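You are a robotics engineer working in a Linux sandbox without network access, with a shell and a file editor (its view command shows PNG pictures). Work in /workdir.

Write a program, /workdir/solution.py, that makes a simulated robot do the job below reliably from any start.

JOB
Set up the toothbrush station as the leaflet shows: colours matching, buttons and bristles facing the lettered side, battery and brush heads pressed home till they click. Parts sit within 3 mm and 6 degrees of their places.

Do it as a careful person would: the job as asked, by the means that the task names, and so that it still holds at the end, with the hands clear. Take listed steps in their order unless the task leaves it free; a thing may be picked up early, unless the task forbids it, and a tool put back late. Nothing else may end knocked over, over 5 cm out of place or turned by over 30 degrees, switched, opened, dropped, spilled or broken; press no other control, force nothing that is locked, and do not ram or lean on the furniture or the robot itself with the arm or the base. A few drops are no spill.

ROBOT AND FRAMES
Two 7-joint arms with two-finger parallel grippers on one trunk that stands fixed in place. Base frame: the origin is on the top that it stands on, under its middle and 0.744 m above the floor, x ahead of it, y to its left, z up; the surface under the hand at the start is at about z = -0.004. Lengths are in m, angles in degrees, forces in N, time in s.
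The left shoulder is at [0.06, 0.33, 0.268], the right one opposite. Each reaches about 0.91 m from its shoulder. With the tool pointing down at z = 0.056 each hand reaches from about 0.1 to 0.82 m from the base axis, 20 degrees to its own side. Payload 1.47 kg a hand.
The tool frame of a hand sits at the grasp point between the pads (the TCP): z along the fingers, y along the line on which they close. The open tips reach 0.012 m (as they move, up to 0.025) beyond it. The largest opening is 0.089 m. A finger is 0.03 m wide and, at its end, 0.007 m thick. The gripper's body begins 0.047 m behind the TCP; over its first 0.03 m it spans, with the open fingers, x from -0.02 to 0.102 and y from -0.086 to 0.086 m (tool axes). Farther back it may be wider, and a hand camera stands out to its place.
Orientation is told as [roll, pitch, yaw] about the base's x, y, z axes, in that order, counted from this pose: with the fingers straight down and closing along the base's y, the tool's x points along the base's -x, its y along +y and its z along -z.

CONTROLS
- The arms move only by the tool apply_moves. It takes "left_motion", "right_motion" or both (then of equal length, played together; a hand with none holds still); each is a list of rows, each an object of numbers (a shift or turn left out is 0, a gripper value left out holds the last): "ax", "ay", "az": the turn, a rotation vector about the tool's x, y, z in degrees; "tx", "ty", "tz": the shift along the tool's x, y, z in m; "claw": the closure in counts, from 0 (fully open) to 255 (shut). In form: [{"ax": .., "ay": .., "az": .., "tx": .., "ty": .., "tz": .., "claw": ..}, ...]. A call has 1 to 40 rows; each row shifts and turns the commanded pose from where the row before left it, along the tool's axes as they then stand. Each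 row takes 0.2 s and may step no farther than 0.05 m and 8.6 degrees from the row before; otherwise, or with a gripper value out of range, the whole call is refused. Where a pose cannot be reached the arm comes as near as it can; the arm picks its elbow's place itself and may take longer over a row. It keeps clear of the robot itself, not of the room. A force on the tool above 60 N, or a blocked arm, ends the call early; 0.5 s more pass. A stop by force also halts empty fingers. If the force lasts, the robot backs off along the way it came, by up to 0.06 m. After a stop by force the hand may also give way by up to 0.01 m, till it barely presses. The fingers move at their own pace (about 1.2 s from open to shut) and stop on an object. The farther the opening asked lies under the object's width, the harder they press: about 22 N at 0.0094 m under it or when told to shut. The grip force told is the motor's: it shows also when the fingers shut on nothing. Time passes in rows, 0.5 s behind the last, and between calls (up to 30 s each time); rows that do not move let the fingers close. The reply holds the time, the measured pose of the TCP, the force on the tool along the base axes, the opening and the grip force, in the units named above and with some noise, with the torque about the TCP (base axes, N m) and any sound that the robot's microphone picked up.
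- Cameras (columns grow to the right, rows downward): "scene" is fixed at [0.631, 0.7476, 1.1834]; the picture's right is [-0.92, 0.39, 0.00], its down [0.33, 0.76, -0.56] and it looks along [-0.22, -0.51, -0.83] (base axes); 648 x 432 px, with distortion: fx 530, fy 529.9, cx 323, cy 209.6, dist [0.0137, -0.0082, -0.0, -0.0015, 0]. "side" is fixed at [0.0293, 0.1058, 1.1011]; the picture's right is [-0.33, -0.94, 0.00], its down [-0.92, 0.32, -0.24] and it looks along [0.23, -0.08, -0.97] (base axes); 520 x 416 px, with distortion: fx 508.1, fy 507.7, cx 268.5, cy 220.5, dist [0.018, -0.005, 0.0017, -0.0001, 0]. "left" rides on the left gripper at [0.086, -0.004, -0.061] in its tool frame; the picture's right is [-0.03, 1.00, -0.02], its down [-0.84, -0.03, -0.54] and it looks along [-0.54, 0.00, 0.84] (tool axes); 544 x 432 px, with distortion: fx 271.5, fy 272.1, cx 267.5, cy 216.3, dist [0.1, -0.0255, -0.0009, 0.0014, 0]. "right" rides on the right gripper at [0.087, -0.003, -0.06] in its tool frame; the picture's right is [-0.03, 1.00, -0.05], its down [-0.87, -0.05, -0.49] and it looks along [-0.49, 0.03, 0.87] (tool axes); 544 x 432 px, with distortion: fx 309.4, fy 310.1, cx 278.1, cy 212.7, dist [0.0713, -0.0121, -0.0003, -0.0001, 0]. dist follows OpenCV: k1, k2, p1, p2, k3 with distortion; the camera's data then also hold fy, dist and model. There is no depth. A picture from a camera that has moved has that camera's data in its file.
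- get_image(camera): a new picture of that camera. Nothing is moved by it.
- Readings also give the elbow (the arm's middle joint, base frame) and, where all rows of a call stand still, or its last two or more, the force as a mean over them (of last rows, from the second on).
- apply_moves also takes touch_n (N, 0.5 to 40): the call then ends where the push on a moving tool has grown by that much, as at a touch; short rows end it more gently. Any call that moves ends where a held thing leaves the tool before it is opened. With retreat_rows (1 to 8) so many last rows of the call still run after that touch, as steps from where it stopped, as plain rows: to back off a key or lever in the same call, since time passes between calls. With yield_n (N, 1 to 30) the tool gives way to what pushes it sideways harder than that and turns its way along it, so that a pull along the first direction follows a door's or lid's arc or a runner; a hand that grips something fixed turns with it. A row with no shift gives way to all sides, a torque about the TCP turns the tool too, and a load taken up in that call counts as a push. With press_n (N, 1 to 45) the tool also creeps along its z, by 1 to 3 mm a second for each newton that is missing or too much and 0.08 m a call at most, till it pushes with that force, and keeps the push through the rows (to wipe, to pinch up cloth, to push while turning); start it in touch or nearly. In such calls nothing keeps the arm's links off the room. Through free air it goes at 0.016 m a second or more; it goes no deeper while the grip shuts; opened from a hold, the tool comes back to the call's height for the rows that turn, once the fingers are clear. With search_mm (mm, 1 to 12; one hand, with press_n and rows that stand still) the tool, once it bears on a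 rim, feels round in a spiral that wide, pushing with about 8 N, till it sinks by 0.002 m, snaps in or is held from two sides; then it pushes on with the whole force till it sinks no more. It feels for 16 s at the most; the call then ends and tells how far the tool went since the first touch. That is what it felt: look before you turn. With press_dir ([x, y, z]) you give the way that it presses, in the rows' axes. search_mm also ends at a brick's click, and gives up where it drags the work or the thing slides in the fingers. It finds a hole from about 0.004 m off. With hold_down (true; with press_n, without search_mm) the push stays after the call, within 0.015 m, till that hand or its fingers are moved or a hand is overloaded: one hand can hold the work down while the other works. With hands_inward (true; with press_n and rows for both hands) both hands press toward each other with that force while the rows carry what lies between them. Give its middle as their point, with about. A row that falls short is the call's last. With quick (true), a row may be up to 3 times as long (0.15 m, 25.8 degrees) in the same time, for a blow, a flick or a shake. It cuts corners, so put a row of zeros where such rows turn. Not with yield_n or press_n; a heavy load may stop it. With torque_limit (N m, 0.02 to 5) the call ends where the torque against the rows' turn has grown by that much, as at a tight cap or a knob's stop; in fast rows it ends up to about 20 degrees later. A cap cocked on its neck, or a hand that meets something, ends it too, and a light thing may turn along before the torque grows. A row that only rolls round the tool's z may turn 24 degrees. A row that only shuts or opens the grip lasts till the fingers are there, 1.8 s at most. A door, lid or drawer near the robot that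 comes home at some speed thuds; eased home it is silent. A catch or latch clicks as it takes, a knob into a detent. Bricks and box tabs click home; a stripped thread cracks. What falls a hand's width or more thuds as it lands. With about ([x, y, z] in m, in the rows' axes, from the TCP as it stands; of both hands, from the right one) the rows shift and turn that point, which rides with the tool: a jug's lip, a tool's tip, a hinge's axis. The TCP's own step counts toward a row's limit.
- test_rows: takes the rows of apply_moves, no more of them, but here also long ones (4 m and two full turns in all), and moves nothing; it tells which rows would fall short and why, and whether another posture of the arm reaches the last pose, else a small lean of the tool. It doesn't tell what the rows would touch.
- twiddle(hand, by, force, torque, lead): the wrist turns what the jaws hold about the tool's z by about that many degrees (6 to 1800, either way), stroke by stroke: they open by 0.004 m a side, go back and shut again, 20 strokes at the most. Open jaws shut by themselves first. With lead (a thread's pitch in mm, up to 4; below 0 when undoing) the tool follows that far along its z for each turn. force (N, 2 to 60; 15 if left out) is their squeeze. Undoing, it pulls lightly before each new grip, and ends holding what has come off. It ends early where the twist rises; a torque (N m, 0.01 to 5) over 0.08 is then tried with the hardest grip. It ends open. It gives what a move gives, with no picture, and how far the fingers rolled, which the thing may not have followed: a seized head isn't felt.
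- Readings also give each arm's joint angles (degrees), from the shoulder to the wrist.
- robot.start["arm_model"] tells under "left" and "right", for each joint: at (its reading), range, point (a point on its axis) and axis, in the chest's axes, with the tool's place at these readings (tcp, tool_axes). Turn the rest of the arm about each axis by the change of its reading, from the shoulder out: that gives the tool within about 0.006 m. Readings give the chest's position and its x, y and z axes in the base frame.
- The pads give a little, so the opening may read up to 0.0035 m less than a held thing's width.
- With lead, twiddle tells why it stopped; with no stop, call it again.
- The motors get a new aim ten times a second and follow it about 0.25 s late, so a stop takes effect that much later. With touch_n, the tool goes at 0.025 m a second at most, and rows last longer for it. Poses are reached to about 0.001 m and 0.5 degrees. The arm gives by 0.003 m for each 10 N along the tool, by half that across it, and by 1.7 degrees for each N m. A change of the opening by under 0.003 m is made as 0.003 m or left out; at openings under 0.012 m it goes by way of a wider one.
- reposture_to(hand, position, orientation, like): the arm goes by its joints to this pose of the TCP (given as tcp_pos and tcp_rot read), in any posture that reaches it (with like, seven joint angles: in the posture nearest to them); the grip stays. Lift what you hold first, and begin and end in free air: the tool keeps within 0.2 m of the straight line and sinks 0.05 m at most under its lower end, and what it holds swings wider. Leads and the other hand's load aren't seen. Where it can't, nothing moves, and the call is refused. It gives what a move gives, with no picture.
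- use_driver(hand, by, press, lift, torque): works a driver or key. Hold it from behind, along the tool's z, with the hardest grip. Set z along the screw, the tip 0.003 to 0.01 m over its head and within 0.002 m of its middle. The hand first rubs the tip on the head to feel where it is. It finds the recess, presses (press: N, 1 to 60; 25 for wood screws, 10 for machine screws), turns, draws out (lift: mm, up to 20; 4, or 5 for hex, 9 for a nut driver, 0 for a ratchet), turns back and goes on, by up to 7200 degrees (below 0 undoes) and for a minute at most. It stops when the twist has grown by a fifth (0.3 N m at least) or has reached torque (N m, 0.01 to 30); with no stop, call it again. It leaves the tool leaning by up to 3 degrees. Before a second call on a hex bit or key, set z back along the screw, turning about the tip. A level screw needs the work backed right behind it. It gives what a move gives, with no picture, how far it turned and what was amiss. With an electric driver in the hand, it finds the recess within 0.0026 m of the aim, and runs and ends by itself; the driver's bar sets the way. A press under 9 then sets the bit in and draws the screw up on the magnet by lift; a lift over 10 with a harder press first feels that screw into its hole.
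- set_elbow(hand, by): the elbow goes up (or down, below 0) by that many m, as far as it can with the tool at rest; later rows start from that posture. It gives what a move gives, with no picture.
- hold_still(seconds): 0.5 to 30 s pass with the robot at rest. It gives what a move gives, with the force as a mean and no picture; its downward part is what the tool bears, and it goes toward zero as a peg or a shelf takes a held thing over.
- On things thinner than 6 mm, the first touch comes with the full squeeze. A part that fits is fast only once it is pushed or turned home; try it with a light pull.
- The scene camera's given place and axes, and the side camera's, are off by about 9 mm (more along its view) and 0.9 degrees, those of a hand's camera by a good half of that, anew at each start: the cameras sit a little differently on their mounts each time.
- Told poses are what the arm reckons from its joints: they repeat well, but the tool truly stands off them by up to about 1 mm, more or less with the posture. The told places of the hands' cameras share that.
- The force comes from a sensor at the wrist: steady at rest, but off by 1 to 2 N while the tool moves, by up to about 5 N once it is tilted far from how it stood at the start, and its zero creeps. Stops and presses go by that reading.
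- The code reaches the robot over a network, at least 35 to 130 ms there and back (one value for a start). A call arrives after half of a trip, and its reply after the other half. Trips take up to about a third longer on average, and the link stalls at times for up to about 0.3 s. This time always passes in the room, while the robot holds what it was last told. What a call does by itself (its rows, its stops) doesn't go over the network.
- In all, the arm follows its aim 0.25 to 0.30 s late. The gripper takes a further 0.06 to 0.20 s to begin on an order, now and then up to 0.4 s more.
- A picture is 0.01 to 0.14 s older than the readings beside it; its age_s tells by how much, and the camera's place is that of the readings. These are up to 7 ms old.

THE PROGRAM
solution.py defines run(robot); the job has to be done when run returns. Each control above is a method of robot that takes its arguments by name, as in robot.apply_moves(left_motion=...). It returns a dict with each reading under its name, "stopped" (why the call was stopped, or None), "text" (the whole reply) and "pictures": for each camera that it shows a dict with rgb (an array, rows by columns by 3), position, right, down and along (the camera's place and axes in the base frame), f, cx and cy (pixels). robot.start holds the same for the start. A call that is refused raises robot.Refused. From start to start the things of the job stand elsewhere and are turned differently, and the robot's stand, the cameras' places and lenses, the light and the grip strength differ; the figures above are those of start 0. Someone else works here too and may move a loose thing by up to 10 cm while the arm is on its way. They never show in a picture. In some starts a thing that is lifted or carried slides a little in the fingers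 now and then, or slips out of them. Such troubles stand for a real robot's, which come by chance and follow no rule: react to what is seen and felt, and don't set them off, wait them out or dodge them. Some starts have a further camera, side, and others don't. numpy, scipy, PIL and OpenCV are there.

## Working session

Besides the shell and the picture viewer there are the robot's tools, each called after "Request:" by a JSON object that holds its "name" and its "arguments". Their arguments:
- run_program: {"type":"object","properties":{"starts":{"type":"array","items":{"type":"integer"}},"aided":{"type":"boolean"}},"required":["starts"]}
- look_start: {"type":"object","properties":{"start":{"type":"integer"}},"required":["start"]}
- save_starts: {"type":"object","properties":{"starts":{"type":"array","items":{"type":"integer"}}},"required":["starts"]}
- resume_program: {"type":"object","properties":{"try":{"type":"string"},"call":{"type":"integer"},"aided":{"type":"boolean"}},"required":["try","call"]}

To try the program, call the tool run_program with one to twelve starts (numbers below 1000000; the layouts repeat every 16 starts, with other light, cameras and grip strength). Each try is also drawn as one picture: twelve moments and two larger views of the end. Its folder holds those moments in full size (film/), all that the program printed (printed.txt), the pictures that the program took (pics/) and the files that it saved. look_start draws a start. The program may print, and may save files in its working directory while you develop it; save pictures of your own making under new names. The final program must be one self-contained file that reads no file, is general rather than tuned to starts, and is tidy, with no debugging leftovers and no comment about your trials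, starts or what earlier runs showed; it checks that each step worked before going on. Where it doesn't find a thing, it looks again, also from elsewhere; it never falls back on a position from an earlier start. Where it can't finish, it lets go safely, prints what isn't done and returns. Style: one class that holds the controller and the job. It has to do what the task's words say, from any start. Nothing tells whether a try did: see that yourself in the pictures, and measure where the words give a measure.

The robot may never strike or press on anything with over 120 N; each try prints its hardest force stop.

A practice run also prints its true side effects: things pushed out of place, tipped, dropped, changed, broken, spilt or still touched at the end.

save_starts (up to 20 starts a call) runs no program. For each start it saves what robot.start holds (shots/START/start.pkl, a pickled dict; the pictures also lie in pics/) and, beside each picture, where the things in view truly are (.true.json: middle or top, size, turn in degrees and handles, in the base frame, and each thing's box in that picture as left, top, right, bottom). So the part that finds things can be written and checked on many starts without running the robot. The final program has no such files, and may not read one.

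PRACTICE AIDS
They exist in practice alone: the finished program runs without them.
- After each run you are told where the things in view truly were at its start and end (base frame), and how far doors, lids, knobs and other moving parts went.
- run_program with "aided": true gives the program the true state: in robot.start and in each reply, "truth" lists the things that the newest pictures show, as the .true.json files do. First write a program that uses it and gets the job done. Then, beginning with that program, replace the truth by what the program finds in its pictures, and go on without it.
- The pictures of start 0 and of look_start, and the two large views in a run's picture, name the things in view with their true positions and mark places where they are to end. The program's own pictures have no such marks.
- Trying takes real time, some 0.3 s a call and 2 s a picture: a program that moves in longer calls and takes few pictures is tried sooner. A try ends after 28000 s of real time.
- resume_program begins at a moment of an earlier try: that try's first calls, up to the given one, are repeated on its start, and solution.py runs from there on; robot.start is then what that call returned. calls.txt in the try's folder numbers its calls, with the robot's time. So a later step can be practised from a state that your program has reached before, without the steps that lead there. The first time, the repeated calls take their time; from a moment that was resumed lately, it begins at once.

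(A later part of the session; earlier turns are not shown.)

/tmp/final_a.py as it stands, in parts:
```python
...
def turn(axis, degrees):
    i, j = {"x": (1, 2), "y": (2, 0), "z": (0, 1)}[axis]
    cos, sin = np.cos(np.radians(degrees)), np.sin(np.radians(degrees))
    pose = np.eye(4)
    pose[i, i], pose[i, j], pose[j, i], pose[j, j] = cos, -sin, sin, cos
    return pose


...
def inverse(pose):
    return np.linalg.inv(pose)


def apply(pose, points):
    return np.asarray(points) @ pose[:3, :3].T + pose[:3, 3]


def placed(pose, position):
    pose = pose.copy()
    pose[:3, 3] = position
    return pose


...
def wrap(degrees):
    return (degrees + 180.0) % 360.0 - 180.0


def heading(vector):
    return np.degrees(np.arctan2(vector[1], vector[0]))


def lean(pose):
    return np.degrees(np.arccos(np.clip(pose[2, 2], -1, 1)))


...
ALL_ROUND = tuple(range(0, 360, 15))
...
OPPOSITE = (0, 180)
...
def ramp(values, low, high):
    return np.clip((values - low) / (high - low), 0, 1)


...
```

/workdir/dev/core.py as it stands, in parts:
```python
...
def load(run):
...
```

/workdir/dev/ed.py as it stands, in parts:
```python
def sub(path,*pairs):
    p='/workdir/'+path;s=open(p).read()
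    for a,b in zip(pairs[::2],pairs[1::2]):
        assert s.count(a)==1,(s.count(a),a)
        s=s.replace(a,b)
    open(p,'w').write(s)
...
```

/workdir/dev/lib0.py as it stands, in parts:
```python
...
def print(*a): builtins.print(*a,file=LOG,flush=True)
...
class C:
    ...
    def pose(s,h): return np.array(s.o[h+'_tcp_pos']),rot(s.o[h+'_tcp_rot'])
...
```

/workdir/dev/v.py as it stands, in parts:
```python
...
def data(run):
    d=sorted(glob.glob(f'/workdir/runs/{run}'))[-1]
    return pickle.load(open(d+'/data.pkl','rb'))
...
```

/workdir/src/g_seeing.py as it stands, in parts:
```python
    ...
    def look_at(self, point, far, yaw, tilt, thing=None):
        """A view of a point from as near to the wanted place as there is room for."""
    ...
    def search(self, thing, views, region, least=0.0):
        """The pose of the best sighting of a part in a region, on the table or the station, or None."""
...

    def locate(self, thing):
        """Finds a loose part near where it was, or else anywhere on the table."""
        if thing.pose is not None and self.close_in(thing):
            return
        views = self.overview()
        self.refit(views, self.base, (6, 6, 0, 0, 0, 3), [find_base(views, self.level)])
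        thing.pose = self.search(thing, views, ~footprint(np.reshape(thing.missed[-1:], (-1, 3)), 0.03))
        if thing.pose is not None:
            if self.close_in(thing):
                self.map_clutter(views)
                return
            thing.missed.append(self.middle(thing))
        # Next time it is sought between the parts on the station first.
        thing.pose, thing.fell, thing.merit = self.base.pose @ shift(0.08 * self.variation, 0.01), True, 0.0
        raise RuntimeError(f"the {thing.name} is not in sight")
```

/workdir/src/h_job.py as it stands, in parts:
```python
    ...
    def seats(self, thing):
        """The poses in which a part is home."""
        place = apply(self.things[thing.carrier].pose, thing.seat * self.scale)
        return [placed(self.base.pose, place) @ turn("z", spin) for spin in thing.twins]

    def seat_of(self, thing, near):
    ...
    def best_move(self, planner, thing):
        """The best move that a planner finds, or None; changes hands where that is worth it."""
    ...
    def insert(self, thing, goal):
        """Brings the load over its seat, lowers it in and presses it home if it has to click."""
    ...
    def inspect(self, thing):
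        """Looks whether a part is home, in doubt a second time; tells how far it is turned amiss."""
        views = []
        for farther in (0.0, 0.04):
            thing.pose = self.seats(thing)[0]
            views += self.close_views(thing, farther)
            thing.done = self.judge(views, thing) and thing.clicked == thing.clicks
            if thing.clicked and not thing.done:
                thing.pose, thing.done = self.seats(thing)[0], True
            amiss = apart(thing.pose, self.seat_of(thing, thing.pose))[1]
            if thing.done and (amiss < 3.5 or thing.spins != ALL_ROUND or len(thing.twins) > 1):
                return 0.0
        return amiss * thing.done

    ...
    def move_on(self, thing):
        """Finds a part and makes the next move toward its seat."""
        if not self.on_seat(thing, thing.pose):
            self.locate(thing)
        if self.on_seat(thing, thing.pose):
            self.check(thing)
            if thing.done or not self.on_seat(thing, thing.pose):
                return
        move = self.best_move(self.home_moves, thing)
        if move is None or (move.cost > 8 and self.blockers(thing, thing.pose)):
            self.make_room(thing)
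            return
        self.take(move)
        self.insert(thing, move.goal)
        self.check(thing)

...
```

Request:
{"name": "run_program", "arguments": {"starts": [40,41,42,43,44,45,46,47], "aided": false}}

```text
start 40: the program ran to its end; ended at 1330 s after 831 calls; force stops 0; side effects: none; picture: runs/024_start40/film.png
truly, at the start (base frame, m): station base middle [0.195, 0.073, 0.022], turned 85.0 degrees; blue toothbrush handle middle [0.541, 0.309, 0.078], turned -93.0 degrees; blue brush collar middle [0.443, 0.306, 0.003], turned -16.0 degrees; pink toothbrush handle middle [0.355, 0.089, 0.078], turned -59.0 degrees; pink brush collar middle [0.455, 0.08, 0.003], turned 63.0 degrees; green toothbrush handle middle [0.508, 0.229, 0.078], turned -86.0 degrees; green brush collar middle [0.41, 0.311, 0.003], turned -53.0 degrees; floss box middle [0.368, -0.037, 0.022], turned 80.0 degrees; sand timer middle [0.19, -0.361, 0.038], turned 107.0 degrees; rinse cup middle [0.451, -0.322, 0.036], turned -141.0 degrees; brush head middle [0.334, -0.234, 0.049], turned -96.0 degrees; brush head middle [0.333, -0.283, 0.049], turned -104.0 degrees; brush head middle [0.341, -0.318, 0.049], turned -80.0 degrees; battery pack middle [0.393, -0.371, 0.01], turned -45.0 degrees; lid middle [0.676, -0.394, 0.266], turned -134.0 degrees; leaflet middle [0.682, -0.037, 0.136], turned -96.0 degrees
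truly, at the end (base frame, m): station base middle [0.196, 0.073, 0.022], turned 85.0 degrees; blue toothbrush handle middle [0.21, -0.036, 0.1], turned 85.0 degrees; blue brush collar middle [0.211, -0.036, 0.156], turned -81.0 degrees; pink toothbrush handle middle [0.215, 0.022, 0.1], turned 86.0 degrees; pink brush collar middle [0.215, 0.022, 0.156], turned 21.0 degrees; green toothbrush handle middle [0.22, 0.08, 0.1], turned 85.0 degrees; green brush collar middle [0.221, 0.08, 0.156], turned -106.0 degrees; floss box middle [0.157, 0.12, 0.043], turned 85.0 degrees; sand timer middle [0.165, 0.189, 0.06], turned 88.0 degrees; rinse cup middle [0.225, 0.158, 0.057], turned -76.0 degrees; brush head middle [0.223, 0.08, 0.2], turned 85.0 degrees; brush head middle [0.217, 0.022, 0.2], turned 85.0 degrees; brush head middle [0.212, -0.036, 0.2], turned 85.0 degrees; battery pack middle [0.146, -0.001, 0.037], turned 85.0 degrees; parts bin middle [0.353, -0.498, 0.061], turned -113.0 degrees; parts bin middle [0.455, 0.557, 0.061], turned -91.0 degrees

start 41: the program ran to its end; ended at 1772 s after 1044 calls; force stops 0; side effects: none; picture: runs/024_start41/film.png
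truly, at the start (base frame, m): station base middle [0.299, -0.064, 0.013], turned -1.0 degrees; blue toothbrush handle middle [0.373, 0.253, 0.067], turned -55.0 degrees; blue brush collar middle [0.487, 0.028, -0.005], turned 136.0 degrees; pink toothbrush handle middle [0.331, 0.181, 0.067], turned -115.0 degrees; pink brush collar middle [0.359, 0.354, -0.005], turned 28.0 degrees; green toothbrush handle middle [0.241, 0.209, 0.067], turned -116.0 degrees; green brush collar middle [0.312, 0.394, -0.005], turned 148.0 degrees; floss box middle [0.508, -0.315, 0.013], turned -60.0 degrees; sand timer middle [0.33, 0.115, 0.028], turned 95.0 degrees; rinse cup middle [0.385, -0.297, 0.026], turned -17.0 degrees; brush head middle [0.303, -0.243, 0.039], turned -107.0 degrees; brush head middle [0.295, -0.29, 0.039], turned -85.0 degrees; brush head middle [0.29, -0.347, 0.039], turned -91.0 degrees; battery pack middle [0.347, -0.453, 0.001], turned 122.0 degrees; lid middle [0.693, 0.273, 0.104], turned -108.0 degrees; leaflet middle [0.632, -0.084, 0.12], turned -95.0 degrees
truly, at the end (base frame, m): station base middle [0.299, -0.064, 0.013], turned -1.0 degrees; blue toothbrush handle middle [0.196, -0.085, 0.087], turned 1.0 degrees; blue brush collar middle [0.196, -0.085, 0.141], turned 104.0 degrees; pink toothbrush handle middle [0.252, -0.087, 0.087], turned -1.0 degrees; pink brush collar middle [0.252, -0.086, 0.141], turned -48.0 degrees; green toothbrush handle middle [0.308, -0.087, 0.087], turned 0.0 degrees; green brush collar middle [0.308, -0.087, 0.141], turned 134.0 degrees; floss box middle [0.342, -0.023, 0.033], turned -1.0 degrees; sand timer middle [0.406, -0.026, 0.049], turned 94.0 degrees; rinse cup middle [0.382, -0.086, 0.047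], turned 12.0 degrees; brush head middle [0.308, -0.089, 0.182], turned -1.0 degrees; brush head middle [0.196, -0.087, 0.182], turned -1.0 degrees; brush head middle [0.252, -0.089, 0.183], turned -1.0 degrees; battery pack middle [0.225, -0.022, 0.027], turned -1.0 degrees; parts bin middle [0.306, -0.587, 0.058], turned -97.0 degrees; lid middle [0.61, -0.439, 0.258], turned -70.0 degrees

start 42: the program ran to its end; ended at 1420 s after 886 calls; force stops 0; side effects: none; picture: runs/024_start42/film.png
truly, at the start (base frame, m): station base middle [0.329, 0.063, 0.02], turned -90.0 degrees; blue toothbrush handle middle [0.452, 0.402, 0.078], turned -126.0 degrees; blue brush collar middle [0.228, 0.288, 0.001], turned 71.0 degrees; pink toothbrush handle middle [0.275, 0.257, 0.078], turned -75.0 degrees; pink brush collar middle [0.125, 0.461, 0.001], turned -6.0 degrees; green toothbrush handle middle [0.359, 0.34, 0.078], turned -119.0 degrees; green brush collar middle [0.468, 0.084, 0.001], turned -63.0 degrees; floss box middle [0.151, -0.092, 0.02], turned 143.0 degrees; sand timer middle [0.477, -0.254, 0.037], turned 34.0 degrees; rinse cup middle [0.537, -0.267, 0.035], turned 108.0 degrees; brush head middle [0.358, -0.174, 0.048], turned -81.0 degrees; brush head middle [0.344, -0.207, 0.048], turned -105.0 degrees; brush head middle [0.352, -0.251, 0.048], turned -76.0 degrees; battery pack middle [0.152, 0.004, 0.008], turned -33.0 degrees; leaflet middle [0.61, 0.067, 0.129], turned -90.0 degrees; lid middle [0.665, -0.318, 0.264], turned -46.0 degrees
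truly, at the end (base frame, m): station base middle [0.329, 0.062, 0.02], turned -90.0 degrees; blue toothbrush handle middle [0.304, 0.172, 0.1], turned -89.0 degrees; blue brush collar middle [0.304, 0.173, 0.158], turned 56.0 degrees; pink toothbrush handle middle [0.304, 0.112, 0.1], turned -89.0 degrees; pink brush collar middle [0.304, 0.112, 0.158], turned -109.0 degrees; green toothbrush handle middle [0.305, 0.052, 0.1], turned -92.0 degrees; green brush collar middle [0.304, 0.053, 0.158], turned -78.0 degrees; floss box middle [0.373, 0.018, 0.042], turned 91.0 degrees; sand timer middle [0.371, -0.051, 0.059], turned 64.0 degrees; rinse cup middle [0.308, -0.027, 0.057], turned 101.0 degrees; brush head middle [0.302, 0.112, 0.203], turned -85.0 degrees; brush head middle [0.302, 0.172, 0.203], turned -90.0 degrees; brush head middle [0.302, 0.052, 0.203], turned -88.0 degrees; battery pack middle [0.372, 0.142, 0.036], turned 90.0 degrees; parts bin middle [0.386, -0.484, 0.059], turned -83.0 degrees; parts bin middle [0.396, 0.578, 0.059], turned -100.0 degrees

start 43: the program ran to its end; ended at 1751 s after 1022 calls; force stops 0; side effects: none; picture: runs/024_start43/film.png
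truly, at the start (base frame, m): station base middle [0.319, -0.094, 0.021], turned -162.0 degrees; blue toothbrush handle middle [0.447, 0.147, 0.076], turned -92.0 degrees; blue brush collar middle [0.276, 0.104, 0.003], turned 77.0 degrees; pink toothbrush handle middle [0.443, 0.197, 0.076], turned -95.0 degrees; pink brush collar middle [0.161, 0.037, 0.003], turned 92.0 degrees; green toothbrush handle middle [0.393, 0.196, 0.076], turned -56.0 degrees; green brush collar middle [0.311, 0.236, 0.003], turned 14.0 degrees; floss box middle [0.2, -0.277, 0.021], turned -82.0 degrees; sand timer middle [0.107, -0.258, 0.037], turned 71.0 degrees; rinse cup middle [0.425, -0.451, 0.035], turned -68.0 degrees; brush head middle [0.344, -0.319, 0.048], turned -107.0 degrees; brush head middle [0.324, -0.341, 0.048], turned -95.0 degrees; brush head middle [0.347, -0.417, 0.048], turned -100.0 degrees; battery pack middle [0.261, -0.48, 0.01], turned 64.0 degrees; lid middle [0.639, -0.43, 0.266], turned -125.0 degrees; laundry detergent middle [0.639, -0.43, 0.141], turned -125.0 degrees
truly, at the end (base frame, m): station base middle [0.319, -0.093, 0.021], turned -162.0 degrees; blue toothbrush handle middle [0.41, -0.039, 0.097], turned -163.0 degrees; blue brush collar middle [0.41, -0.039, 0.152], turned 80.0 degrees; pink toothbrush handle middle [0.357, -0.057, 0.097], turned -162.0 degrees; pink brush collar middle [0.357, -0.057, 0.152], turned 110.0 degrees; green toothbrush handle middle [0.303, -0.074, 0.097], turned -160.0 degrees; green brush collar middle [0.303, -0.073, 0.152], turned -13.0 degrees; floss box middle [0.292, -0.146, 0.042], turned -162.0 degrees; sand timer middle [0.227, -0.164, 0.058], turned 44.0 degrees; rinse cup middle [0.232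, -0.098, 0.056], turned 10.0 degrees; brush head middle [0.41, -0.037, 0.194], turned -163.0 degrees; brush head middle [0.302, -0.072, 0.194], turned -162.0 degrees; brush head middle [0.356, -0.055, 0.194], turned -160.0 degrees; battery pack middle [0.404, -0.11, 0.037], turned -162.0 degrees; parts bin middle [0.334, 0.465, 0.057], turned -93.0 degrees; parts bin middle [0.391, -0.644, 0.057], turned -90.0 degrees

start 44: the program ran to its end; ended at 1702 s after 1072 calls; force stops 0; side effects: none; picture: runs/024_start44/film.png
truly, at the start (base frame, m): station base middle [0.198, -0.037, 0.022], turned 73.0 degrees; blue toothbrush handle middle [0.272, 0.167, 0.08], turned -82.0 degrees; blue brush collar middle [0.427, 0.175, 0.003], turned 92.0 degrees; pink toothbrush handle middle [0.349, 0.083, 0.08], turned -88.0 degrees; pink brush collar middle [0.355, 0.221, 0.003], turned 83.0 degrees; green toothbrush handle middle [0.277, 0.247, 0.08], turned -110.0 degrees; green brush collar middle [0.114, 0.172, 0.003], turned -53.0 degrees; floss box middle [0.49, -0.131, 0.022], turned 163.0 degrees; sand timer middle [0.31, -0.119, 0.039], turned 40.0 degrees; rinse cup middle [0.475, -0.364, 0.036], turned 149.0 degrees; brush head middle [0.356, -0.325, 0.049], turned -85.0 degrees; brush head middle [0.358, -0.355, 0.049], turned -78.0 degrees; brush head middle [0.347, -0.407, 0.049], turned -79.0 degrees; battery pack middle [0.453, -0.081, 0.01], turned 32.0 degrees; leaflet middle [0.647, -0.073, 0.135], turned -85.0 degrees; lid middle [0.694, -0.406, 0.265], turned -107.0 degrees
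truly, at the end (base frame, m): station base middle [0.198, -0.037, 0.022], turned 73.0 degrees; blue toothbrush handle middle [0.189, -0.15, 0.102], turned 72.0 degrees; blue brush collar middle [0.189, -0.15, 0.159], turned 41.0 degrees; pink toothbrush handle middle [0.206, -0.093, 0.102], turned 73.0 degrees; pink brush collar middle [0.206, -0.092, 0.159], turned 35.0 degrees; green toothbrush handle middle [0.224, -0.035, 0.102], turned 71.0 degrees; green brush collar middle [0.224, -0.034, 0.159], turned -26.0 degrees; floss box middle [0.169, 0.018, 0.044], turned 73.0 degrees; sand timer middle [0.192, 0.085, 0.061], turned 67.0 degrees; rinse cup middle [0.245, 0.043, 0.058], turned -11.0 degrees; brush head middle [0.191, -0.151, 0.204], turned 73.0 degrees; brush head middle [0.208, -0.093, 0.204], turned 74.0 degrees; brush head middle [0.226, -0.035, 0.204], turned 73.0 degrees; battery pack middle [0.132, -0.1, 0.038], turned -107.0 degrees; parts bin middle [0.363, 0.459, 0.058], turned -89.0 degrees; parts bin middle [0.408, -0.652, 0.058], turned -89.0 degrees

start 45: the program ran to its end; ended at 1323 s after 824 calls; force stops 0; side effects: none; picture: runs/024_start45/film.png
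truly, at the start (base frame, m): station base middle [0.194, -0.02, 0.013], turned -84.0 degrees; blue toothbrush handle middle [0.35, 0.297, 0.067], turned -55.0 degrees; blue brush collar middle [0.352, 0.193, -0.005], turned -65.0 degrees; pink toothbrush handle middle [0.363, 0.416, 0.067], turned -66.0 degrees; pink brush collar middle [0.262, 0.489, -0.005], turned 136.0 degrees; green toothbrush handle middle [0.362, 0.114, 0.067], turned -62.0 degrees; green brush collar middle [0.477, 0.049, -0.005], turned -178.0 degrees; floss box middle [0.237, -0.313, 0.013], turned -169.0 degrees; sand timer middle [0.209, -0.273, 0.028], turned -29.0 degrees; rinse cup middle [0.095, -0.217, 0.026], turned 101.0 degrees; brush head middle [0.376, -0.198, 0.039], turned -102.0 degrees; brush head middle [0.381, -0.254, 0.039], turned -68.0 degrees; brush head middle [0.394, -0.3, 0.039], turned -95.0 degrees; battery pack middle [0.468, -0.235, 0.001], turned -130.0 degrees; lid middle [0.684, -0.256, 0.258], turned -100.0 degrees; parts bin middle [0.429, -0.459, 0.058], turned -101.0 degrees
truly, at the end (base frame, m): station base middle [0.194, -0.02, 0.013], turned -84.0 degrees; blue toothbrush handle middle [0.16, 0.08, 0.088], turned -81.0 degrees; blue brush collar middle [0.161, 0.08, 0.142], turned -103.0 degrees; pink toothbrush handle middle [0.166, 0.024, 0.088], turned -84.0 degrees; pink brush collar middle [0.166, 0.024, 0.142], turned 97.0 degrees; green toothbrush handle middle [0.172, -0.032, 0.088], turned -85.0 degrees; green brush collar middle [0.172, -0.031, 0.142], turned 143.0 degrees; floss box middle [0.24, -0.058, 0.033], turned 96.0 degrees; sand timer middle [0.244, -0.122, 0.049], turned -23.0 degrees; rinse cup middle [0.182, -0.106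, 0.047], turned 122.0 degrees; brush head middle [0.17, -0.032, 0.184], turned -83.0 degrees; brush head middle [0.164, 0.024, 0.184], turned -85.0 degrees; brush head middle [0.158, 0.08, 0.184], turned -85.0 degrees; battery pack middle [0.227, 0.059, 0.028], turned -84.0 degrees; parts bin middle [0.351, 0.613, 0.058], turned -84.0 degrees; parts bin middle [0.429, -0.459, 0.058], turned -101.0 degrees

start 46: the program ran to its end; ended at 1605 s after 949 calls; force stops 0; side effects: none; picture: runs/024_start46/film.png
truly, at the start (base frame, m): station base middle [0.202, -0.122, 0.016], turned 2.0 degrees; blue toothbrush handle middle [0.189, 0.09, 0.071], turned -97.0 degrees; blue brush collar middle [0.303, 0.364, -0.002], turned 110.0 degrees; pink toothbrush handle middle [0.296, 0.17, 0.071], turned -52.0 degrees; pink brush collar middle [0.417, 0.315, -0.002], turned -7.0 degrees; green toothbrush handle middle [0.424, 0.231, 0.071], turned -99.0 degrees; green brush collar middle [0.431, 0.12, -0.002], turned 91.0 degrees; floss box middle [0.188, -0.423, 0.016], turned 43.0 degrees; sand timer middle [0.486, -0.159, 0.032], turned 149.0 degrees; rinse cup middle [0.4, 0.023, 0.03], turned -107.0 degrees; brush head middle [0.334, -0.305, 0.043], turned -100.0 degrees; brush head middle [0.32, -0.33, 0.043], turned -104.0 degrees; brush head middle [0.316, -0.431, 0.043], turned -102.0 degrees; battery pack middle [0.374, -0.287, 0.004], turned -82.0 degrees; lid middle [0.633, -0.428, 0.26], turned -131.0 degrees; laundry detergent middle [0.633, -0.428, 0.135], turned -131.0 degrees
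truly, at the end (base frame, m): station base middle [0.283, -0.096, 0.016], turned 2.0 degrees; blue toothbrush handle middle [0.179, -0.124, 0.092], turned -1.0 degrees; blue brush collar middle [0.179, -0.124, 0.147], turned 111.0 degrees; pink toothbrush handle middle [0.236, -0.121, 0.092], turned 2.0 degrees; pink brush collar middle [0.236, -0.121, 0.147], turned -80.0 degrees; green toothbrush handle middle [0.294, -0.12, 0.092], turned -2.0 degrees; green brush collar middle [0.294, -0.12, 0.147], turned 63.0 degrees; floss box middle [0.325, -0.052, 0.037], turned -178.0 degrees; sand timer middle [0.392, -0.052, 0.053], turned 168.0 degrees; rinse cup middle [0.37, -0.114, 0.051], turned -119.0 degrees; brush head middle [0.236, -0.123, 0.19], turned 4.0 degrees; brush head middle [0.179, -0.126, 0.191], turned 2.0 degrees; brush head middle [0.294, -0.121, 0.191], turned 1.0 degrees; battery pack middle [0.206, -0.057, 0.032], turned 2.0 degrees; parts bin middle [0.347, -0.58, 0.052], turned -122.0 degrees; parts bin middle [0.377, 0.485, 0.052], turned -90.0 degrees

start 47: the program ran to its end; ended at 1372 s after 840 calls; force stops 0; side effects: none; picture: runs/024_start47/film.png
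truly, at the start (base frame, m): station base middle [0.319, 0.101, 0.014], turned -90.0 degrees; blue toothbrush handle middle [0.453, 0.4, 0.068], turned -52.0 degrees; blue brush collar middle [0.334, 0.352, -0.003], turned -97.0 degrees; pink toothbrush handle middle [0.486, 0.209, 0.068], turned -113.0 degrees; pink brush collar middle [0.405, 0.373, -0.003], turned -119.0 degrees; green toothbrush handle middle [0.267, 0.275, 0.068], turned -110.0 degrees; green brush collar middle [0.212, 0.196, -0.003], turned -77.0 degrees; floss box middle [0.208, 0.043, 0.014], turned -160.0 degrees; sand timer middle [0.432, -0.252, 0.03], turned -30.0 degrees; rinse cup middle [0.269, -0.245, 0.028], turned -91.0 degrees; brush head middle [0.339, -0.16, 0.041], turned -100.0 degrees; brush head middle [0.329, -0.254, 0.041], turned -81.0 degrees; brush head middle [0.344, -0.297, 0.041], turned -91.0 degrees; battery pack middle [0.452, 0.059, 0.003], turned 116.0 degrees; leaflet middle [0.638, 0.081, 0.12], turned -93.0 degrees; laundry detergent middle [0.684, -0.327, 0.135], turned -83.0 degrees
truly, at the end (base frame, m): station base middle [0.319, 0.101, 0.014], turned -90.0 degrees; blue toothbrush handle middle [0.297, 0.203, 0.089], turned -87.0 degrees; blue brush collar middle [0.297, 0.203, 0.142], turned -126.0 degrees; pink toothbrush handle middle [0.296, 0.148, 0.089], turned -88.0 degrees; pink brush collar middle [0.297, 0.148, 0.142], turned -164.0 degrees; green toothbrush handle middle [0.297, 0.092, 0.089], turned -88.0 degrees; green brush collar middle [0.297, 0.092, 0.142], turned -92.0 degrees; floss box middle [0.36, 0.06, 0.035], turned -90.0 degrees; sand timer middle [0.359, -0.006, 0.05], turned 0.0 degrees; rinse cup middle [0.299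, 0.019, 0.048], turned -61.0 degrees; brush head middle [0.295, 0.203, 0.184], turned -92.0 degrees; brush head middle [0.294, 0.148, 0.183], turned -90.0 degrees; brush head middle [0.295, 0.092, 0.184], turned -89.0 degrees; battery pack middle [0.36, 0.175, 0.029], turned 90.0 degrees; parts bin middle [0.385, -0.512, 0.057], turned -92.0 degrees; parts bin middle [0.422, 0.576, 0.057], turned -92.0 degrees
```

```bash
cd /workdir && cat > dev/t70.py <<'EOF'
import glob,re,sys
import numpy as np
w=lambda d:(d+180)%360-180
for d in sorted(sum([glob.glob(f'/workdir/runs/{g}') for g in sys.argv[1:]],[])):
    base=None;seq={c:[] for c in('blue','pink','green')};on={c:0 for c in seq};cur={}
    for l in open(d+'/log.txt'):
        m=re.search(r'truth (.*) \[(.*)\] (\S+) (\S+)$',l)
        if m:
            if m[1]=='station base': base=float(m[3])
            for c in seq:
                if m[1]==c+' toothbrush handle':
                    cur[c]=w(float(m[3])-(base or 0))
                    if on[c]: seq[c].append(f't{cur[c]:.0f}')
        m=re.search(r"CHECK (\w+) handle ([\d.]+) .* (\S+)$",l)
        if m: seq[m[1]].append(f'{float(m[3]):.1f}/{cur.get(m[1],99):.0f}');on[m[1]]=1
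        m=re.search(r"PLAN (\w+) (collar|handle's)",l)
        if m and m[1] in seq: seq[m[1]].append(m[2][0].upper())
    print(d.split('/')[-1][:3]+d.split('start')[-1].rjust(3),' | '.join(' '.join(v)[:60] for v in seq.values()))
EOF
python dev/t70.py '015_*' '019_*' '020_*' '021_*' '022_*' | head -40
```

```text
015 10 150.0/174 150.0/174 t28 26.5/28 27.1/28 t2 1.2/2 C | -0.0/1 C | 0.1/0
015 11 0.0/0 C C H 0.2/0 | -3.3/-3 C H -3.1/-3 | 1.3/0 C H 0.6/0
015 13 -0.9/-1 C H -1.6/-1 | -0.7/0 C H -0.3/0 | 0.5/0 C H 1.2/0
015 14 -4.1/-5 -4.3/-5 t-1 -0.6/-1 C -1.3/-1 H 1.3/-1 | 4.4/4 5.3/4 t-2 -0.9/-2 C -1.7/-2 C H -1.1/-2 | 0.2/0 -0.5/0 C H H H -0.7/0
015 15 1.0/1 C H 0.6/1 | 0.2/0 C H -1.2/0 | 2.0/2 C C H 3.0/2
015  2 0.4/0 C H -0.6/0 | -0.7/0 C H 0.5/0 | 1.5/1 C H 0.7/1
015  3 -0.3/0 t4 2.8/4 C H 3.1/4 | 1.3/2 C H 1.8/2 | 2.1/1 C H 1.0/1
015  6 0.4/0 C H -0.8/0 | -0.5/0 C H -1.0/0 | -0.6/0 C H -0.5/0
019 18 2.5/2 C H H H H H H 2.8/2 H | 0.2/0 C 0.5/0 | 2.7/2 C 1.9/2
019 19 -0.1/0 C t-19 t-21 C C C C C C C C C t1 t0 -0.8/0 | -0.2/1 t-39 t-40 t0 t0 0.0/0 | 0.4/0 0.4/0
019 22 1.7/2 C H | -1.2/0 C H | 0.1/0 C H
019 26 0.5/1 C 0.9/1 C H 0.9/1 | -2.4/-1 -2.4/-1 C H t-1 -2.4/-1 | 0.2/0 -0.4/0 C H -0.4/0
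019 27 -0.8/-2 C -1.2/-2 H -0.8/-2 | 1.2/2 C t21 t22 t0 t-2 -2.3/-2 C H -2.0/-2 | 0.0/-1 t-1 t1 t1 t-1 -0.6/-1 C H -1.1/-1
019 29 -0.4/0 C -0.4/0 C H -0.3/0 H -0.3/0 | 1.1/1 1.2/1 C C 0.7/1 H 1.2/1 | 2.1/2 1.9/2 C 1.9/2 H 1.5/2
019 30 1.8/1 C 2.8/1 C H H 4.9/1 3.7/1 t-2 2.9/-2 H H 2.6/-2 | 1.0/2 2.4/2 C 5.0/2 3.7/2 t-2 1.0/-2 H -2.8/-2 | -1.1/0 -1.2/0 C -0.6/0 H 0.4/0
019 31 1.9/2 C 2.5/2 H | 3.5/4 C 3.1/4 C | 0.3/0 0.2/0 C
020 16 -0.0/0 C t0 t0 0.1/0 H -0.9/0 H H H H H H H -0.3/0 | -1.9/-1 C C t-1 C C C t-1 -1.7/-1 C -1.3/-1 H -2.5/-1 H H H  | -0.4/0 t0 t-1 -0.2/-1 C -0.2/-1 -0.7/-1
020 17 -0.5/0 -0.5/0 C H -0.5/0 H H -0.5/0 H -1.1/0 H H H H H H H H | 1.8/2 C 1.4/2 2.0/2 2.1/2 H H H H H H H H H H H H H H H H H  | 0.3/0 C -0.1/0 0.3/0 0.1/0 H 0.1/0
020 18 3.6/4 3.9/4 t0 0.2/0 C H H t2 H 1.6/2 H H H H H H 1.3/2 | -0.1/0 C -0.1/0 H 0.7/0 | 2.2/2 C 1.9/2 H 2.1/2
020 19 -0.6/0 C t-100 t-98 C C t0 t4 3.4/4 C 3.8/4 3.7/4 t0 -0.1/0  | 1.6/2 t-18 t-18 t1 t-1 -1.4/-1 C -1.5/-1 H H -1.2/-1 | 2.1/1 1.6/1 C 1.0/1 C H t3 2.7/3
020 20 1.2/0 0.9/0 C 0.9/0 H H H H H H H 0.4/0 1.3/0 | 1.3/1 t3 3.0/3 C 3.3/3 C H 2.3/3 3.1/3 | 3.3/3 2.3/3 C H 2.9/3 H H H H 2.6/3
020 21 1.3/1 1.0/1 C C C C t1 C C C C C 1.1/1 C 1.1/1 H 0.7/1 1.1/1 | 0.5/1 0.7/1 t1 0.4/1 C C 1.1/1 H H H H 0.4/1 -1.0/1 | 1.5/2 t1 t1 0.3/1 C 0.6/1 C H 0.4/1 H H H H H 0.9/1
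020 22 0.8/1 C H 1.4/1 1.0/1 | -1.2/0 C H -1.8/0 -1.7/0 | 0.5/1 C H 0.5/1 H H H H H -0.1/1
020 31 -1.3/-1 C -0.9/-1 H -1.0/-1 | 1.2/2 C 1.4/2 C 2.2/2 | 0.3/0 0.4/0 C 1.0/0
021 23 0.0/0 C H 0.1/0 H H H H H H H H H H H H H | 1.2/1 C -0.2/1 | 1.7/1 C 0.8/1
021 24 -0.3/0 C H 0.3/0 H H H H 1.0/0 1.0/0 -0.1/0 | -0.4/0 C 0.2/0 H H -0.6/0 H -0.8/0 0.4/0 | -0.8/-1 C -0.8/-1 -0.4/-1 H -1.6/-1 H H -0.6/-1
021 25 0.6/0 C H H 0.3/0 H 0.3/0 0.9/0 -0.0/0 | -0.2/0 C 0.6/0 H H 0.6/0 H H H H H H H H H H 0.4/0 -0.2/0 | 0.5/0 C 0.2/0 -0.0/0 H 1.2/0 H H H H 0.3/0
021 26 -0.4/0 C H H -0.6/0 H H | -2.2/-1 C C t-22 t-21 t1 t0 -1.1/0 C H H H | -0.9/-1 C C t-20 t-20 t0 t1 1.1/1 C
021 27 -0.9/0 C H t2 0.5/2 1.6/2 | -2.1/-1 C H -1.8/-1 H H H -0.9/-1 | -2.2/-2 C -3.4/-2 H -2.5/-2
021 28 -2.1/-1 C H 0.9/-1 -1.2/-1 | 1.8/2 C H 1.9/2 H H H H H H H H H H 1.5/2 | 0.1/0 C -0.8/0 H H -0.8/0
022 23 -0.1/0 C H 0.0/0 H H H H H | 0.0/0 C -1.1/0 H H | 0.5/0 C -0.0/0 H
022 26 -0.2/1 C H H -0.2/1 H H H H H H H t0 t0 t0 0.0/0 0.2/0 | -0.8/0 C -0.8/0 H t0 t0 H t0 H -0.3/0 H H -0.3/0 | 0.6/1 C 0.6/1 t0 t-2 t-2 -2.5/-2 H -2.1/-2
022 28 0.2/0 C H 0.6/0 0.3/0 0.2/0 | 1.8/2 C H H 1.4/2 H 0.4/2 1.4/2 | 1.0/0 C -0.0/0 H H 0.0/0 H 2.2/0
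022 29 -1.8/-2 C H -1.5/-2 -1.1/-2 | -1.0/-1 C H -0.8/-1 H -0.6/-1 | -1.7/-2 C -1.9/-2 H -1.4/-2
022 30 0.4/-1 C H 2.3/-1 0.1/-1 | 2.2/0 C H 2.0/0 0.1/0 | -1.2/-1 C H 0.1/-1 H H -1.3/-1
022 31 0.8/1 C H -0.2/1 0.9/1 | 2.3/3 C H H H 2.1/3 H H H H 2.4/3 | 0.9/1 C 1.1/1 H 1.5/1
```

```bash
cd /workdir && cat dev/job.py | head -40; cat > dev/t71.py <<'EOF'
import glob,re,sys
import numpy as np
w=lambda d:(d+180)%360-180
out=[]
for d in sorted(sum([glob.glob(f'/workdir/runs/{g}') for g in sys.argv[1:]],[])):
    base=None;last=None;plan=None
    for l in open(d+'/log.txt'):
        m=re.search(r'truth (.*) \[(.*)\] (\S+) (\S+)$',l)
        if m:
            if m[1]=='station base': base=float(m[3])
            if m[1]=='brush head' and float(m[2].split(',')[2])>0.17: last=w(float(m[3])-base)
        m=re.search(r"PLAN (\w+) handle's head cost \S+ pitch (\S+) spin (\S+)",l)
        if m: plan=(m[2],m[3])
        m=re.search(r"CHECK (\w+) handle's head ([\d.]+) .* (\S+)$",l)
        if m and plan and float(m[2])>.33: out.append((last,float(m[3]),plan,d[-11:-8]+d[-2:]));plan=None
a=np.array([o[:2] for o in out if o[0] is not None and abs(o[0])<10]);print(len(a),'true rms',a[:,0].std().round(2),'meas err',(a[:,1]-a[:,0]).std().round(2))
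for o in out:
    if o[0] is not None and (abs(o[0])>=3 or abs(o[1])>=3): print(o)
EOF
python dev/t71.py '015_*' '019_*' '020_*' '021_*' '022_*' | head -50
```

```text
from t17 import *
import core
core.note=lambda *a:print(*a);core.show=lambda p:None if p is None else f"{p[:3, 3].round(4)} yaw {heading(p[:3, 0]):.1f} lean {lean(p):.1f}"
core.keep_fit=core.keep_map=core.keep_view=lambda *a:None
class Fake:
    Refused=KeyError
    def __init__(s,n): s.start=pickle.load(open(f'/workdir/shots/{n%16}/start.pkl','rb'))
    def test_rows(s,**k): return dict(text='ok')
def job(run,k=0):
    D=data(run);m=D['maps'][k];J=StationSetup(Fake(int(run.split('start')[1])))
    J.heights=m['heights'].astype(float);J.level=m['level'];J.scale=m['scale']
    for n,p in m['poses'].items(): J.things[n].pose=p
    for n,c in m['corrections'].items(): J.hands[n].correction=c
    for n in m.get('done',[]): J.things[n].done=True
    return J,D
import zlib
def state(run,call):
    D=data(run);J=StationSetup(Fake(int(run.split('start')[1])))
    s=pickle.loads(zlib.decompress(D['states'][call]));vars(J).update(s['job']);J.heights=s['heights'].astype(float);J.hands=s['hands'];J.hand=J.hands[s['hand']]
    J.dropped=s['dropped'] and J.things[s['dropped']];J.load=s['load'] and Record(**dict(s['load'],thing=J.things[s['load']['thing']]));J.reading=s['reading']
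    for k,t in s['things'].items(): vars(J.things[k]).update(t)
    return J,D
87 true rms 1.18 meas err 2.36
(-1.0, -3.2, ('0', '0'), '01511')
(-4.0, -5.3, ('-36', '-180'), '01513')
(-2.0, -4.7, ('-15', '-180'), '01514')
(-2.0, -3.6, ('-36', '-180'), '01514')
(1.0, 3.1, ('0', '0'), '/01t6')
(1.0, -3.2, ('0', '-180'), '01922')
(-1.0, -4.3, ('0', '0'), '01927')
(-2.0, -3.8, ('-15', '-180'), '01930')
(0.0, 4.1, ('0', '0'), '02017')
(0.0, -4.6, ('0', '0'), '02019')
(1.0, -5.2, ('0', '0'), '02022')
(2.0, 5.2, ('0', '0'), '02124')
(0.0, 4.1, ('0', '0'), '02125')
(-1.0, 4.1, ('0', '0'), '02126')
(-2.0, -5.7, ('0', '-180'), '02127')
(-3.0, 0.7, ('0', '-180'), '02127')
(1.0, 5.1, ('0', '0'), '02228')
(-1.0, -4.0, ('-36', '-180'), '02229')
(0.0, 5.2, ('-15', '-180'), '02230')
(-2.0, -4.0, ('-15', '-180'), '02230')
(0.0, -4.1, ('0', '0'), '02230')
(-4.0, -6.3, ('0', '-180'), '02231')
```

```bash
cd /workdir && cat > dev/t72.py <<'EOF'
import glob,re,sys
import numpy as np
w=lambda d:(d+180)%360-180
out=[]
for d in sorted(sum([glob.glob(f'/workdir/runs/{g}') for g in sys.argv[1:]],[])):
    base=None;last=None;plan=None;rack=[];srch=None;pre=None;pecks=0
    for l in open(d+'/log.txt'):
        m=re.search(r'truth (.*) \[(.*)\] (\S+) (\S+)$',l)
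        if m:
            c=np.array(eval(m[2]))
            if m[1]=='station base': base=float(m[3])
            if m[1]=='brush head' and c[2]>0.17: last=w(float(m[3])-base)
            if m[1]=='brush head' and c[2]<0.06 and float(m[4])<10: rack.append((c,float(m[3])))
        m=re.search(r"PLAN (\w+) handle's head cost \S+ pitch (\S+) spin (\S+)",l)
        if m: plan=(int(m[2]),int(m[3]));pre=None;pecks=0
        if 'GAP' in l: pecks+=1
        m=re.search(r"fit \d+ \w+ handle's head .* d \[.*?\] \[(.*?)\] \[(.*?)\] yaw (\S+) lean (\S+)",l)
        if m and plan and pre is None:
            p=np.array(m[2].split(),float);r=[y for c,y in rack if np.hypot(*(c-p)[:2])<0.008]
            pre=(w(r[-1]-float(m[3])),w(r[-1]-float(m[3])+float(m[1].split()[2]))) if r and float(m[4])<10 else ()
        m=re.search(r"CHECK (\w+) handle's head ([\d.]+) .* (\S+)$",l)
        if m and plan and pre and float(m[2])>.33 and last is not None: out.append((last,*pre,*plan,pecks));plan=None
a=np.array(out);np.set_printoptions(suppress=True,precision=1,linewidth=200)
print(len(a),'rms final, lastlook, search',np.sqrt((a[:,:3]**2).mean(0)),'slope',np.polyfit(a[:,1],a[:,0],1))
for s in (0,180): b=a[abs(a[:,4])==s];print(s,len(b),b[:,:3].mean(0),b[:,:3].std(0))
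print(a[(abs(a[:,0])>=2.5)|(abs(a[:,1])>3.5)])
EOF
python dev/t72.py '01[2-9]_*' '020_*' '021_*' '022_*' | head -50
```

```text
113 rms final, lastlook, search [1.2 1.8 2.7] slope [ 0.5 -0. ]
0 80 [0.1 0.1 0.1] [0.9 1.1 2.6]
180 33 [-0.5 -0.6 -0.9] [1.6 2.7 2.9]
[[   3.     4.9    6.3    0.  -180.     1. ]
 [   3.     2.8    2.2    0.  -180.     1. ]
 [  -4.    -4.8   -4.8  -36.  -180.     1. ]
 [  -2.    -3.8   -3.8  -36.  -180.     2. ]
 [  -2.    -4.4   -4.6  -15.  -180.     1. ]
 [   0.    -5.1   -5.   -30.  -180.     1. ]
 [   0.     3.7    4.7    0.  -180.     1. ]
 [   0.     5.4    4.7    0.     0.     1. ]
 [  -2.    -4.7   -4.7    0.  -180.     1. ]
 [  -3.    -3.3   -3.5    0.  -180.     1. ]
 [  -4.    -4.2   -4.3    0.  -180.     1. ]]
```

```bash
cd /workdir && grep -E "CHECK (blue|pink) handle " -B3 runs/019_start30/log.txt | grep -E "CHECK|fit" | awk 'NR%4==1||NR%4==0' | sed -E 's/ +/ /g' | cut -c1-120 | head -30
```

```text
[604 1120] fit 111 blue handle [102, 103] q 0.73 sh 2.00 d [ 0.3 -0.2 -0.7] [ 0.1 -0. -0.2] [ 0.0988 -0.151 0.0157] yaw 
[604 1120] CHECK blue handle 0.73 [ 0.3 -0.2 -0.7] 0.1 1.8
[640 1184] fit 124 pink handle [108, 109] q 0.57 sh 2.00 d [-2. 0.3 0.5] [0.3 1. 1. ] [ 0.1537 -0.1476 0.0169] yaw 3.6 l
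[640 1184] CHECK pink handle 0.57 [-2. 0.3 0.5] 1.0 1.0
[767 1373] fit 157 blue handle [132, 133] q 0.53 sh 2.00 d [ 0.2 -0.2 -0.7] [-0.2 0.2 -7.2] [ 0.098 -0.151 0.0157] yaw 5
[767 1373] CHECK blue handle 0.53 [ 0.2 -0.2 -0.7] 0.3 2.8
[777 1382] fit 161 pink handle [134, 135] q 0.65 sh 2.00 d [-0.3 0.3 0.1] [-0. 0.4 -1.6] [ 0.1552 -0.1482 0.0165] yaw 4.
[777 1382] CHECK pink handle 0.65 [-0.3 0.3 0.1] 0.4 2.4
[1016 1736] fit 223 blue handle [176, 177] q 0.61 sh 2.00 d [ 1.4 -0.7 -0.3] [-0. -0.2 -1.1] [ 0.099 -0.1516 0.0161] yaw
[1016 1736] CHECK blue handle 0.61 [ 1.4 -0.7 -0.3] 0.2 4.9
[1024 1747] fit 227 blue handle [176, 177, 178, 179] q 0.62 sh 4.00 d [ 0.6 -0.2 -0.4] [ 0.2 0.2 -4.3] [ 0.0983 -0.1511 
[1024 1747] CHECK blue handle 0.62 [ 0.6 -0.2 -0.4] 0.3 3.7
[1045 1777] fit 232 blue handle [181, 182] q 0.57 sh 2.00 d [ 2.2 -1. -1.5] [ 0.1 -0. -3.1] [ 0.0991 -0.1523 0.0149] yaw
[1045 1777] CHECK blue handle 0.57 [ 2.2 -1. -1.5] 0.1 2.9
[1053 1786] fit 236 pink handle [183, 184] q 0.60 sh 2.00 d [ 1.2 -0.7 -0.2] [-0.1 0.4 -3. ] [ 0.1559 -0.149 0.0162] yaw
[1053 1786] CHECK pink handle 0.6 [ 1.2 -0.7 -0.2] 0.4 5.0
[1062 1798] fit 240 pink handle [183, 184, 185, 186] q 0.62 sh 4.00 d [ 0.9 -0.4 0.4] [-0.1 0.3 -4.3] [ 0.1559 -0.1489 0
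[1062 1798] CHECK pink handle 0.62 [ 0.9 -0.4 0.4] 0.3 3.7
[1084 1836] fit 245 pink handle [188, 189] q 0.60 sh 2.00 d [ 1.1 -0.8 0.2] [-0.2 0. -1. ] [ 0.156 -0.1491 0.0166] yaw 3
[1084 1836] CHECK pink handle 0.6 [ 1.1 -0.8 0.2] 0.2 1.0
[1328 2176] fit 335 blue handle [225, 226] q 0.55 sh 2.00 d [ 1.9 -1. -0.4] [ 0.1 -0.1 -3.4] [ 0.0994 -0.1521 0.016 ] ya
[1328 2176] CHECK blue handle 0.55 [ 1.9 -1. -0.4] 0.1 2.6
[1338 2189] fit 339 pink handle [227, 228] q 0.69 sh 2.00 d [0.8 0.1 0.2] [-0. 0.1 -2.8] [ 0.1562 -0.1486 0.0166] yaw -0
[1338 2189] CHECK pink handle 0.69 [0.8 0.1 0.2] 0.1 -2.8
```

```bash
cd /workdir && python dev/v.py 019_30:223,232,236 2>&1 | tail -3
```

```text
(no output)
```

View /workdir/viz/v.png

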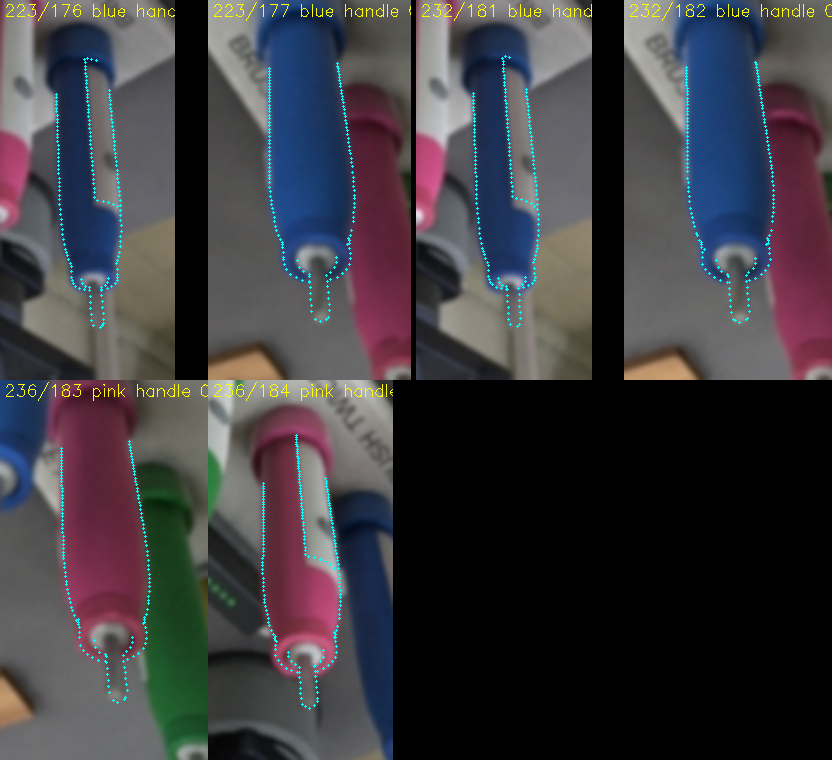

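```bash
cd /workdir/dev && cat > t73.py <<'EOF'
import glob,re,sys,pickle,os
import numpy as np
w=lambda d:(d+180)%360-180
out=[]
for d in sorted(sum([glob.glob(f'/workdir/runs/{g}') for g in sys.argv[1:]],[])):
    if not os.path.exists(d+'/data.pkl'): continue
    D=pickle.load(open(d+'/data.pkl','rb'));base=None;cur={}
    for l in open(d+'/log.txt'):
        m=re.search(r'truth (.*) \[(.*)\] (\S+) (\S+)$',l)
        if m:
            if m[1]=='station base': base=float(m[3])
            if 'toothbrush handle' in m[1]: cur[m[1].split()[0]]=(float(m[3]),np.array(eval(m[2])))
        m=re.search(r'fit \d+ \w+ handle (\[.*?\])',l)
        if m: vs=eval(m[1])
        m=re.search(r"CHECK (\w+) handle ([\d.]+) .* (\S+)$",l)
        if m and float(m[2])>.33 and len(vs)==2:
            y,c=cur[m[1]];e=w(float(m[3])-(y-base))
            if abs(w(y-base))>10: continue
            an=sorted(w(np.degrees(np.arctan2(*(D['views'][v]['pose'][:2,3]-c[:2])[::-1]))-(y-90)) for v in vs)
            out.append((e,*an,int(d.split('start')[1])%16,D['views'][vs[0]]['hand']=='left'))
    del D
a=np.array(out);np.set_printoptions(suppress=True,precision=1,linewidth=200)
o=abs(a[:,1:3]).min(1)
for lo,hi in((0,15),(15,25),(25,40),(40,60),(60,180)): b=a[(o>=lo)&(o<hi)];print(lo,hi,len(b),np.sqrt((b[:,0]**2).mean()).round(2) if len(b) else '',sorted(set(b[:,3].astype(int).tolist())))
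print(a[(abs(a[:,0])>1.9)|(o>45)][:40])
EOF
python t73.py '015_*' '019_*' '020_*' '021_*' '022_*' | head -50
```

```text
0 15 99 0.71 [0, 1, 2, 3, 4, 5, 6, 7, 8, 9, 10, 11, 12, 13, 14, 15]
15 25 70 0.61 [0, 1, 2, 3, 4, 5, 7, 8, 9, 10, 11, 12, 14, 15]
25 40 140 0.68 [0, 1, 2, 3, 4, 5, 6, 7, 8, 9, 10, 11, 12, 13, 14, 15]
40 60 21 2.23 [2, 10, 13, 14]
60 180 3 0.95 [14]
[[  -0.6   46.6   56.2   13.     0. ]
 [   0.4  -48.5   71.    14.     1. ]
 [  -0.3   65.7  116.    14.     1. ]
 [   2.3  -95.1   55.4   14.     0. ]
 [   0.9  -54.8   56.3   14.     0. ]
 [   0.5  -52.7   57.6    2.     0. ]
 [  -0.3   48.1   58.5   13.     0. ]
 [   0.8  -95.5   74.5   14.     1. ]
 [   3.9 -113.9   55.8   14.     0. ]
 [   4.9 -110.3   58.5   14.     0. ]
 [   3.  -114.    54.9   14.     0. ]
 [   3.  -110.6   59.2   14.     0. ]
 [   4.6 -110.4   58.6   14.     0. ]
 [  -0.8  -50.5   58.8   14.     0. ]
 [  -2.    26.2   36.3    5.     0. ]
 [   1.9  -12.1   57.4   12.     0. ]
 [   2.2  -33.9   36.6   12.     0. ]
 [   0.5   50.    60.1   13.     0. ]
 [   1.4  -93.7   76.3   14.     1. ]
 [   2.2  -37.3   75.3   14.     1. ]
 [   3.3 -111.5   57.1   14.     0. ]
 [   2.  -113.    56.5   14.     0. ]
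 [   1.1  -72.7   57.1   14.     0. ]
 [   0.1   46.4   56.6   14.     0. ]]
```

```bash
cd /workdir && cp -r src /tmp/src_0105f && cat > /tmp/e3.py <<'EOF'
import sys; sys.path.insert(0,'/workdir/dev')
from ed import *
sub('src/h_job.py','''        """The poses in which a part is home."""
        place = apply(self.things[thing.carrier].pose, thing.seat * self.scale)
        return [placed(self.base.pose, place) @ turn("z", spin) for spin in thing.twins]
''','''        """The poses in which a part is home; it faces midway between the base and its carrier."""
        carrier = self.things[thing.carrier].pose
        skew = np.clip(heading((inverse(self.base.pose) @ carrier)[:3, 0]) / 2, -1.5, 1.5)
        place = placed(self.base.pose, apply(carrier, thing.seat * self.scale))
        return [place @ turn("z", skew + spin) for spin in thing.twins]
''','''            if thing.done and (amiss < 3.5 or thing.spins != ALL_ROUND or len(thing.twins) > 1):
''','''            off_front = min(abs(wrap(heading(apply(inverse(thing.pose), view.pose[:3, 3])) + 90)) for view in views)
            allowed = 3.5 + 2.5 * ramp(off_front, 35, 50)  # from the side, a turn is seen less well
            if thing.done and (amiss < allowed or thing.spins != ALL_ROUND or len(thing.twins) > 1):
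''','''                return
        move = self.best_move(self.home_moves, thing)
''','''                return
        elif thing.spins == OPPOSITE and lean(thing.pose) < 45:
            self.face_bristles(thing)
        move = self.best_move(self.home_moves, thing)
''')
sub('src/g_seeing.py','''    def locate(self, thing):''','''    def face_bristles(self, thing):
        """Looks straight at a standing head's bristles, which show best how it is turned."""
        bristles = apply(thing.pose, thing.beacons[0][1] * self.scale)
        view = self.look_at(bristles, 0.135, heading(thing.pose[:3, 1]), 38, thing)
        for _ in range(2):
            fit = self.fit([view], thing, thing.pose, (1, 1, 0, 0, 0, 3))
            thing.pose = fit.pose if fit.quality > 0.3 else thing.pose

    def locate(self, thing):''')
EOF
python /tmp/e3.py && python dev/build.py
```

```text
2200 lines
```

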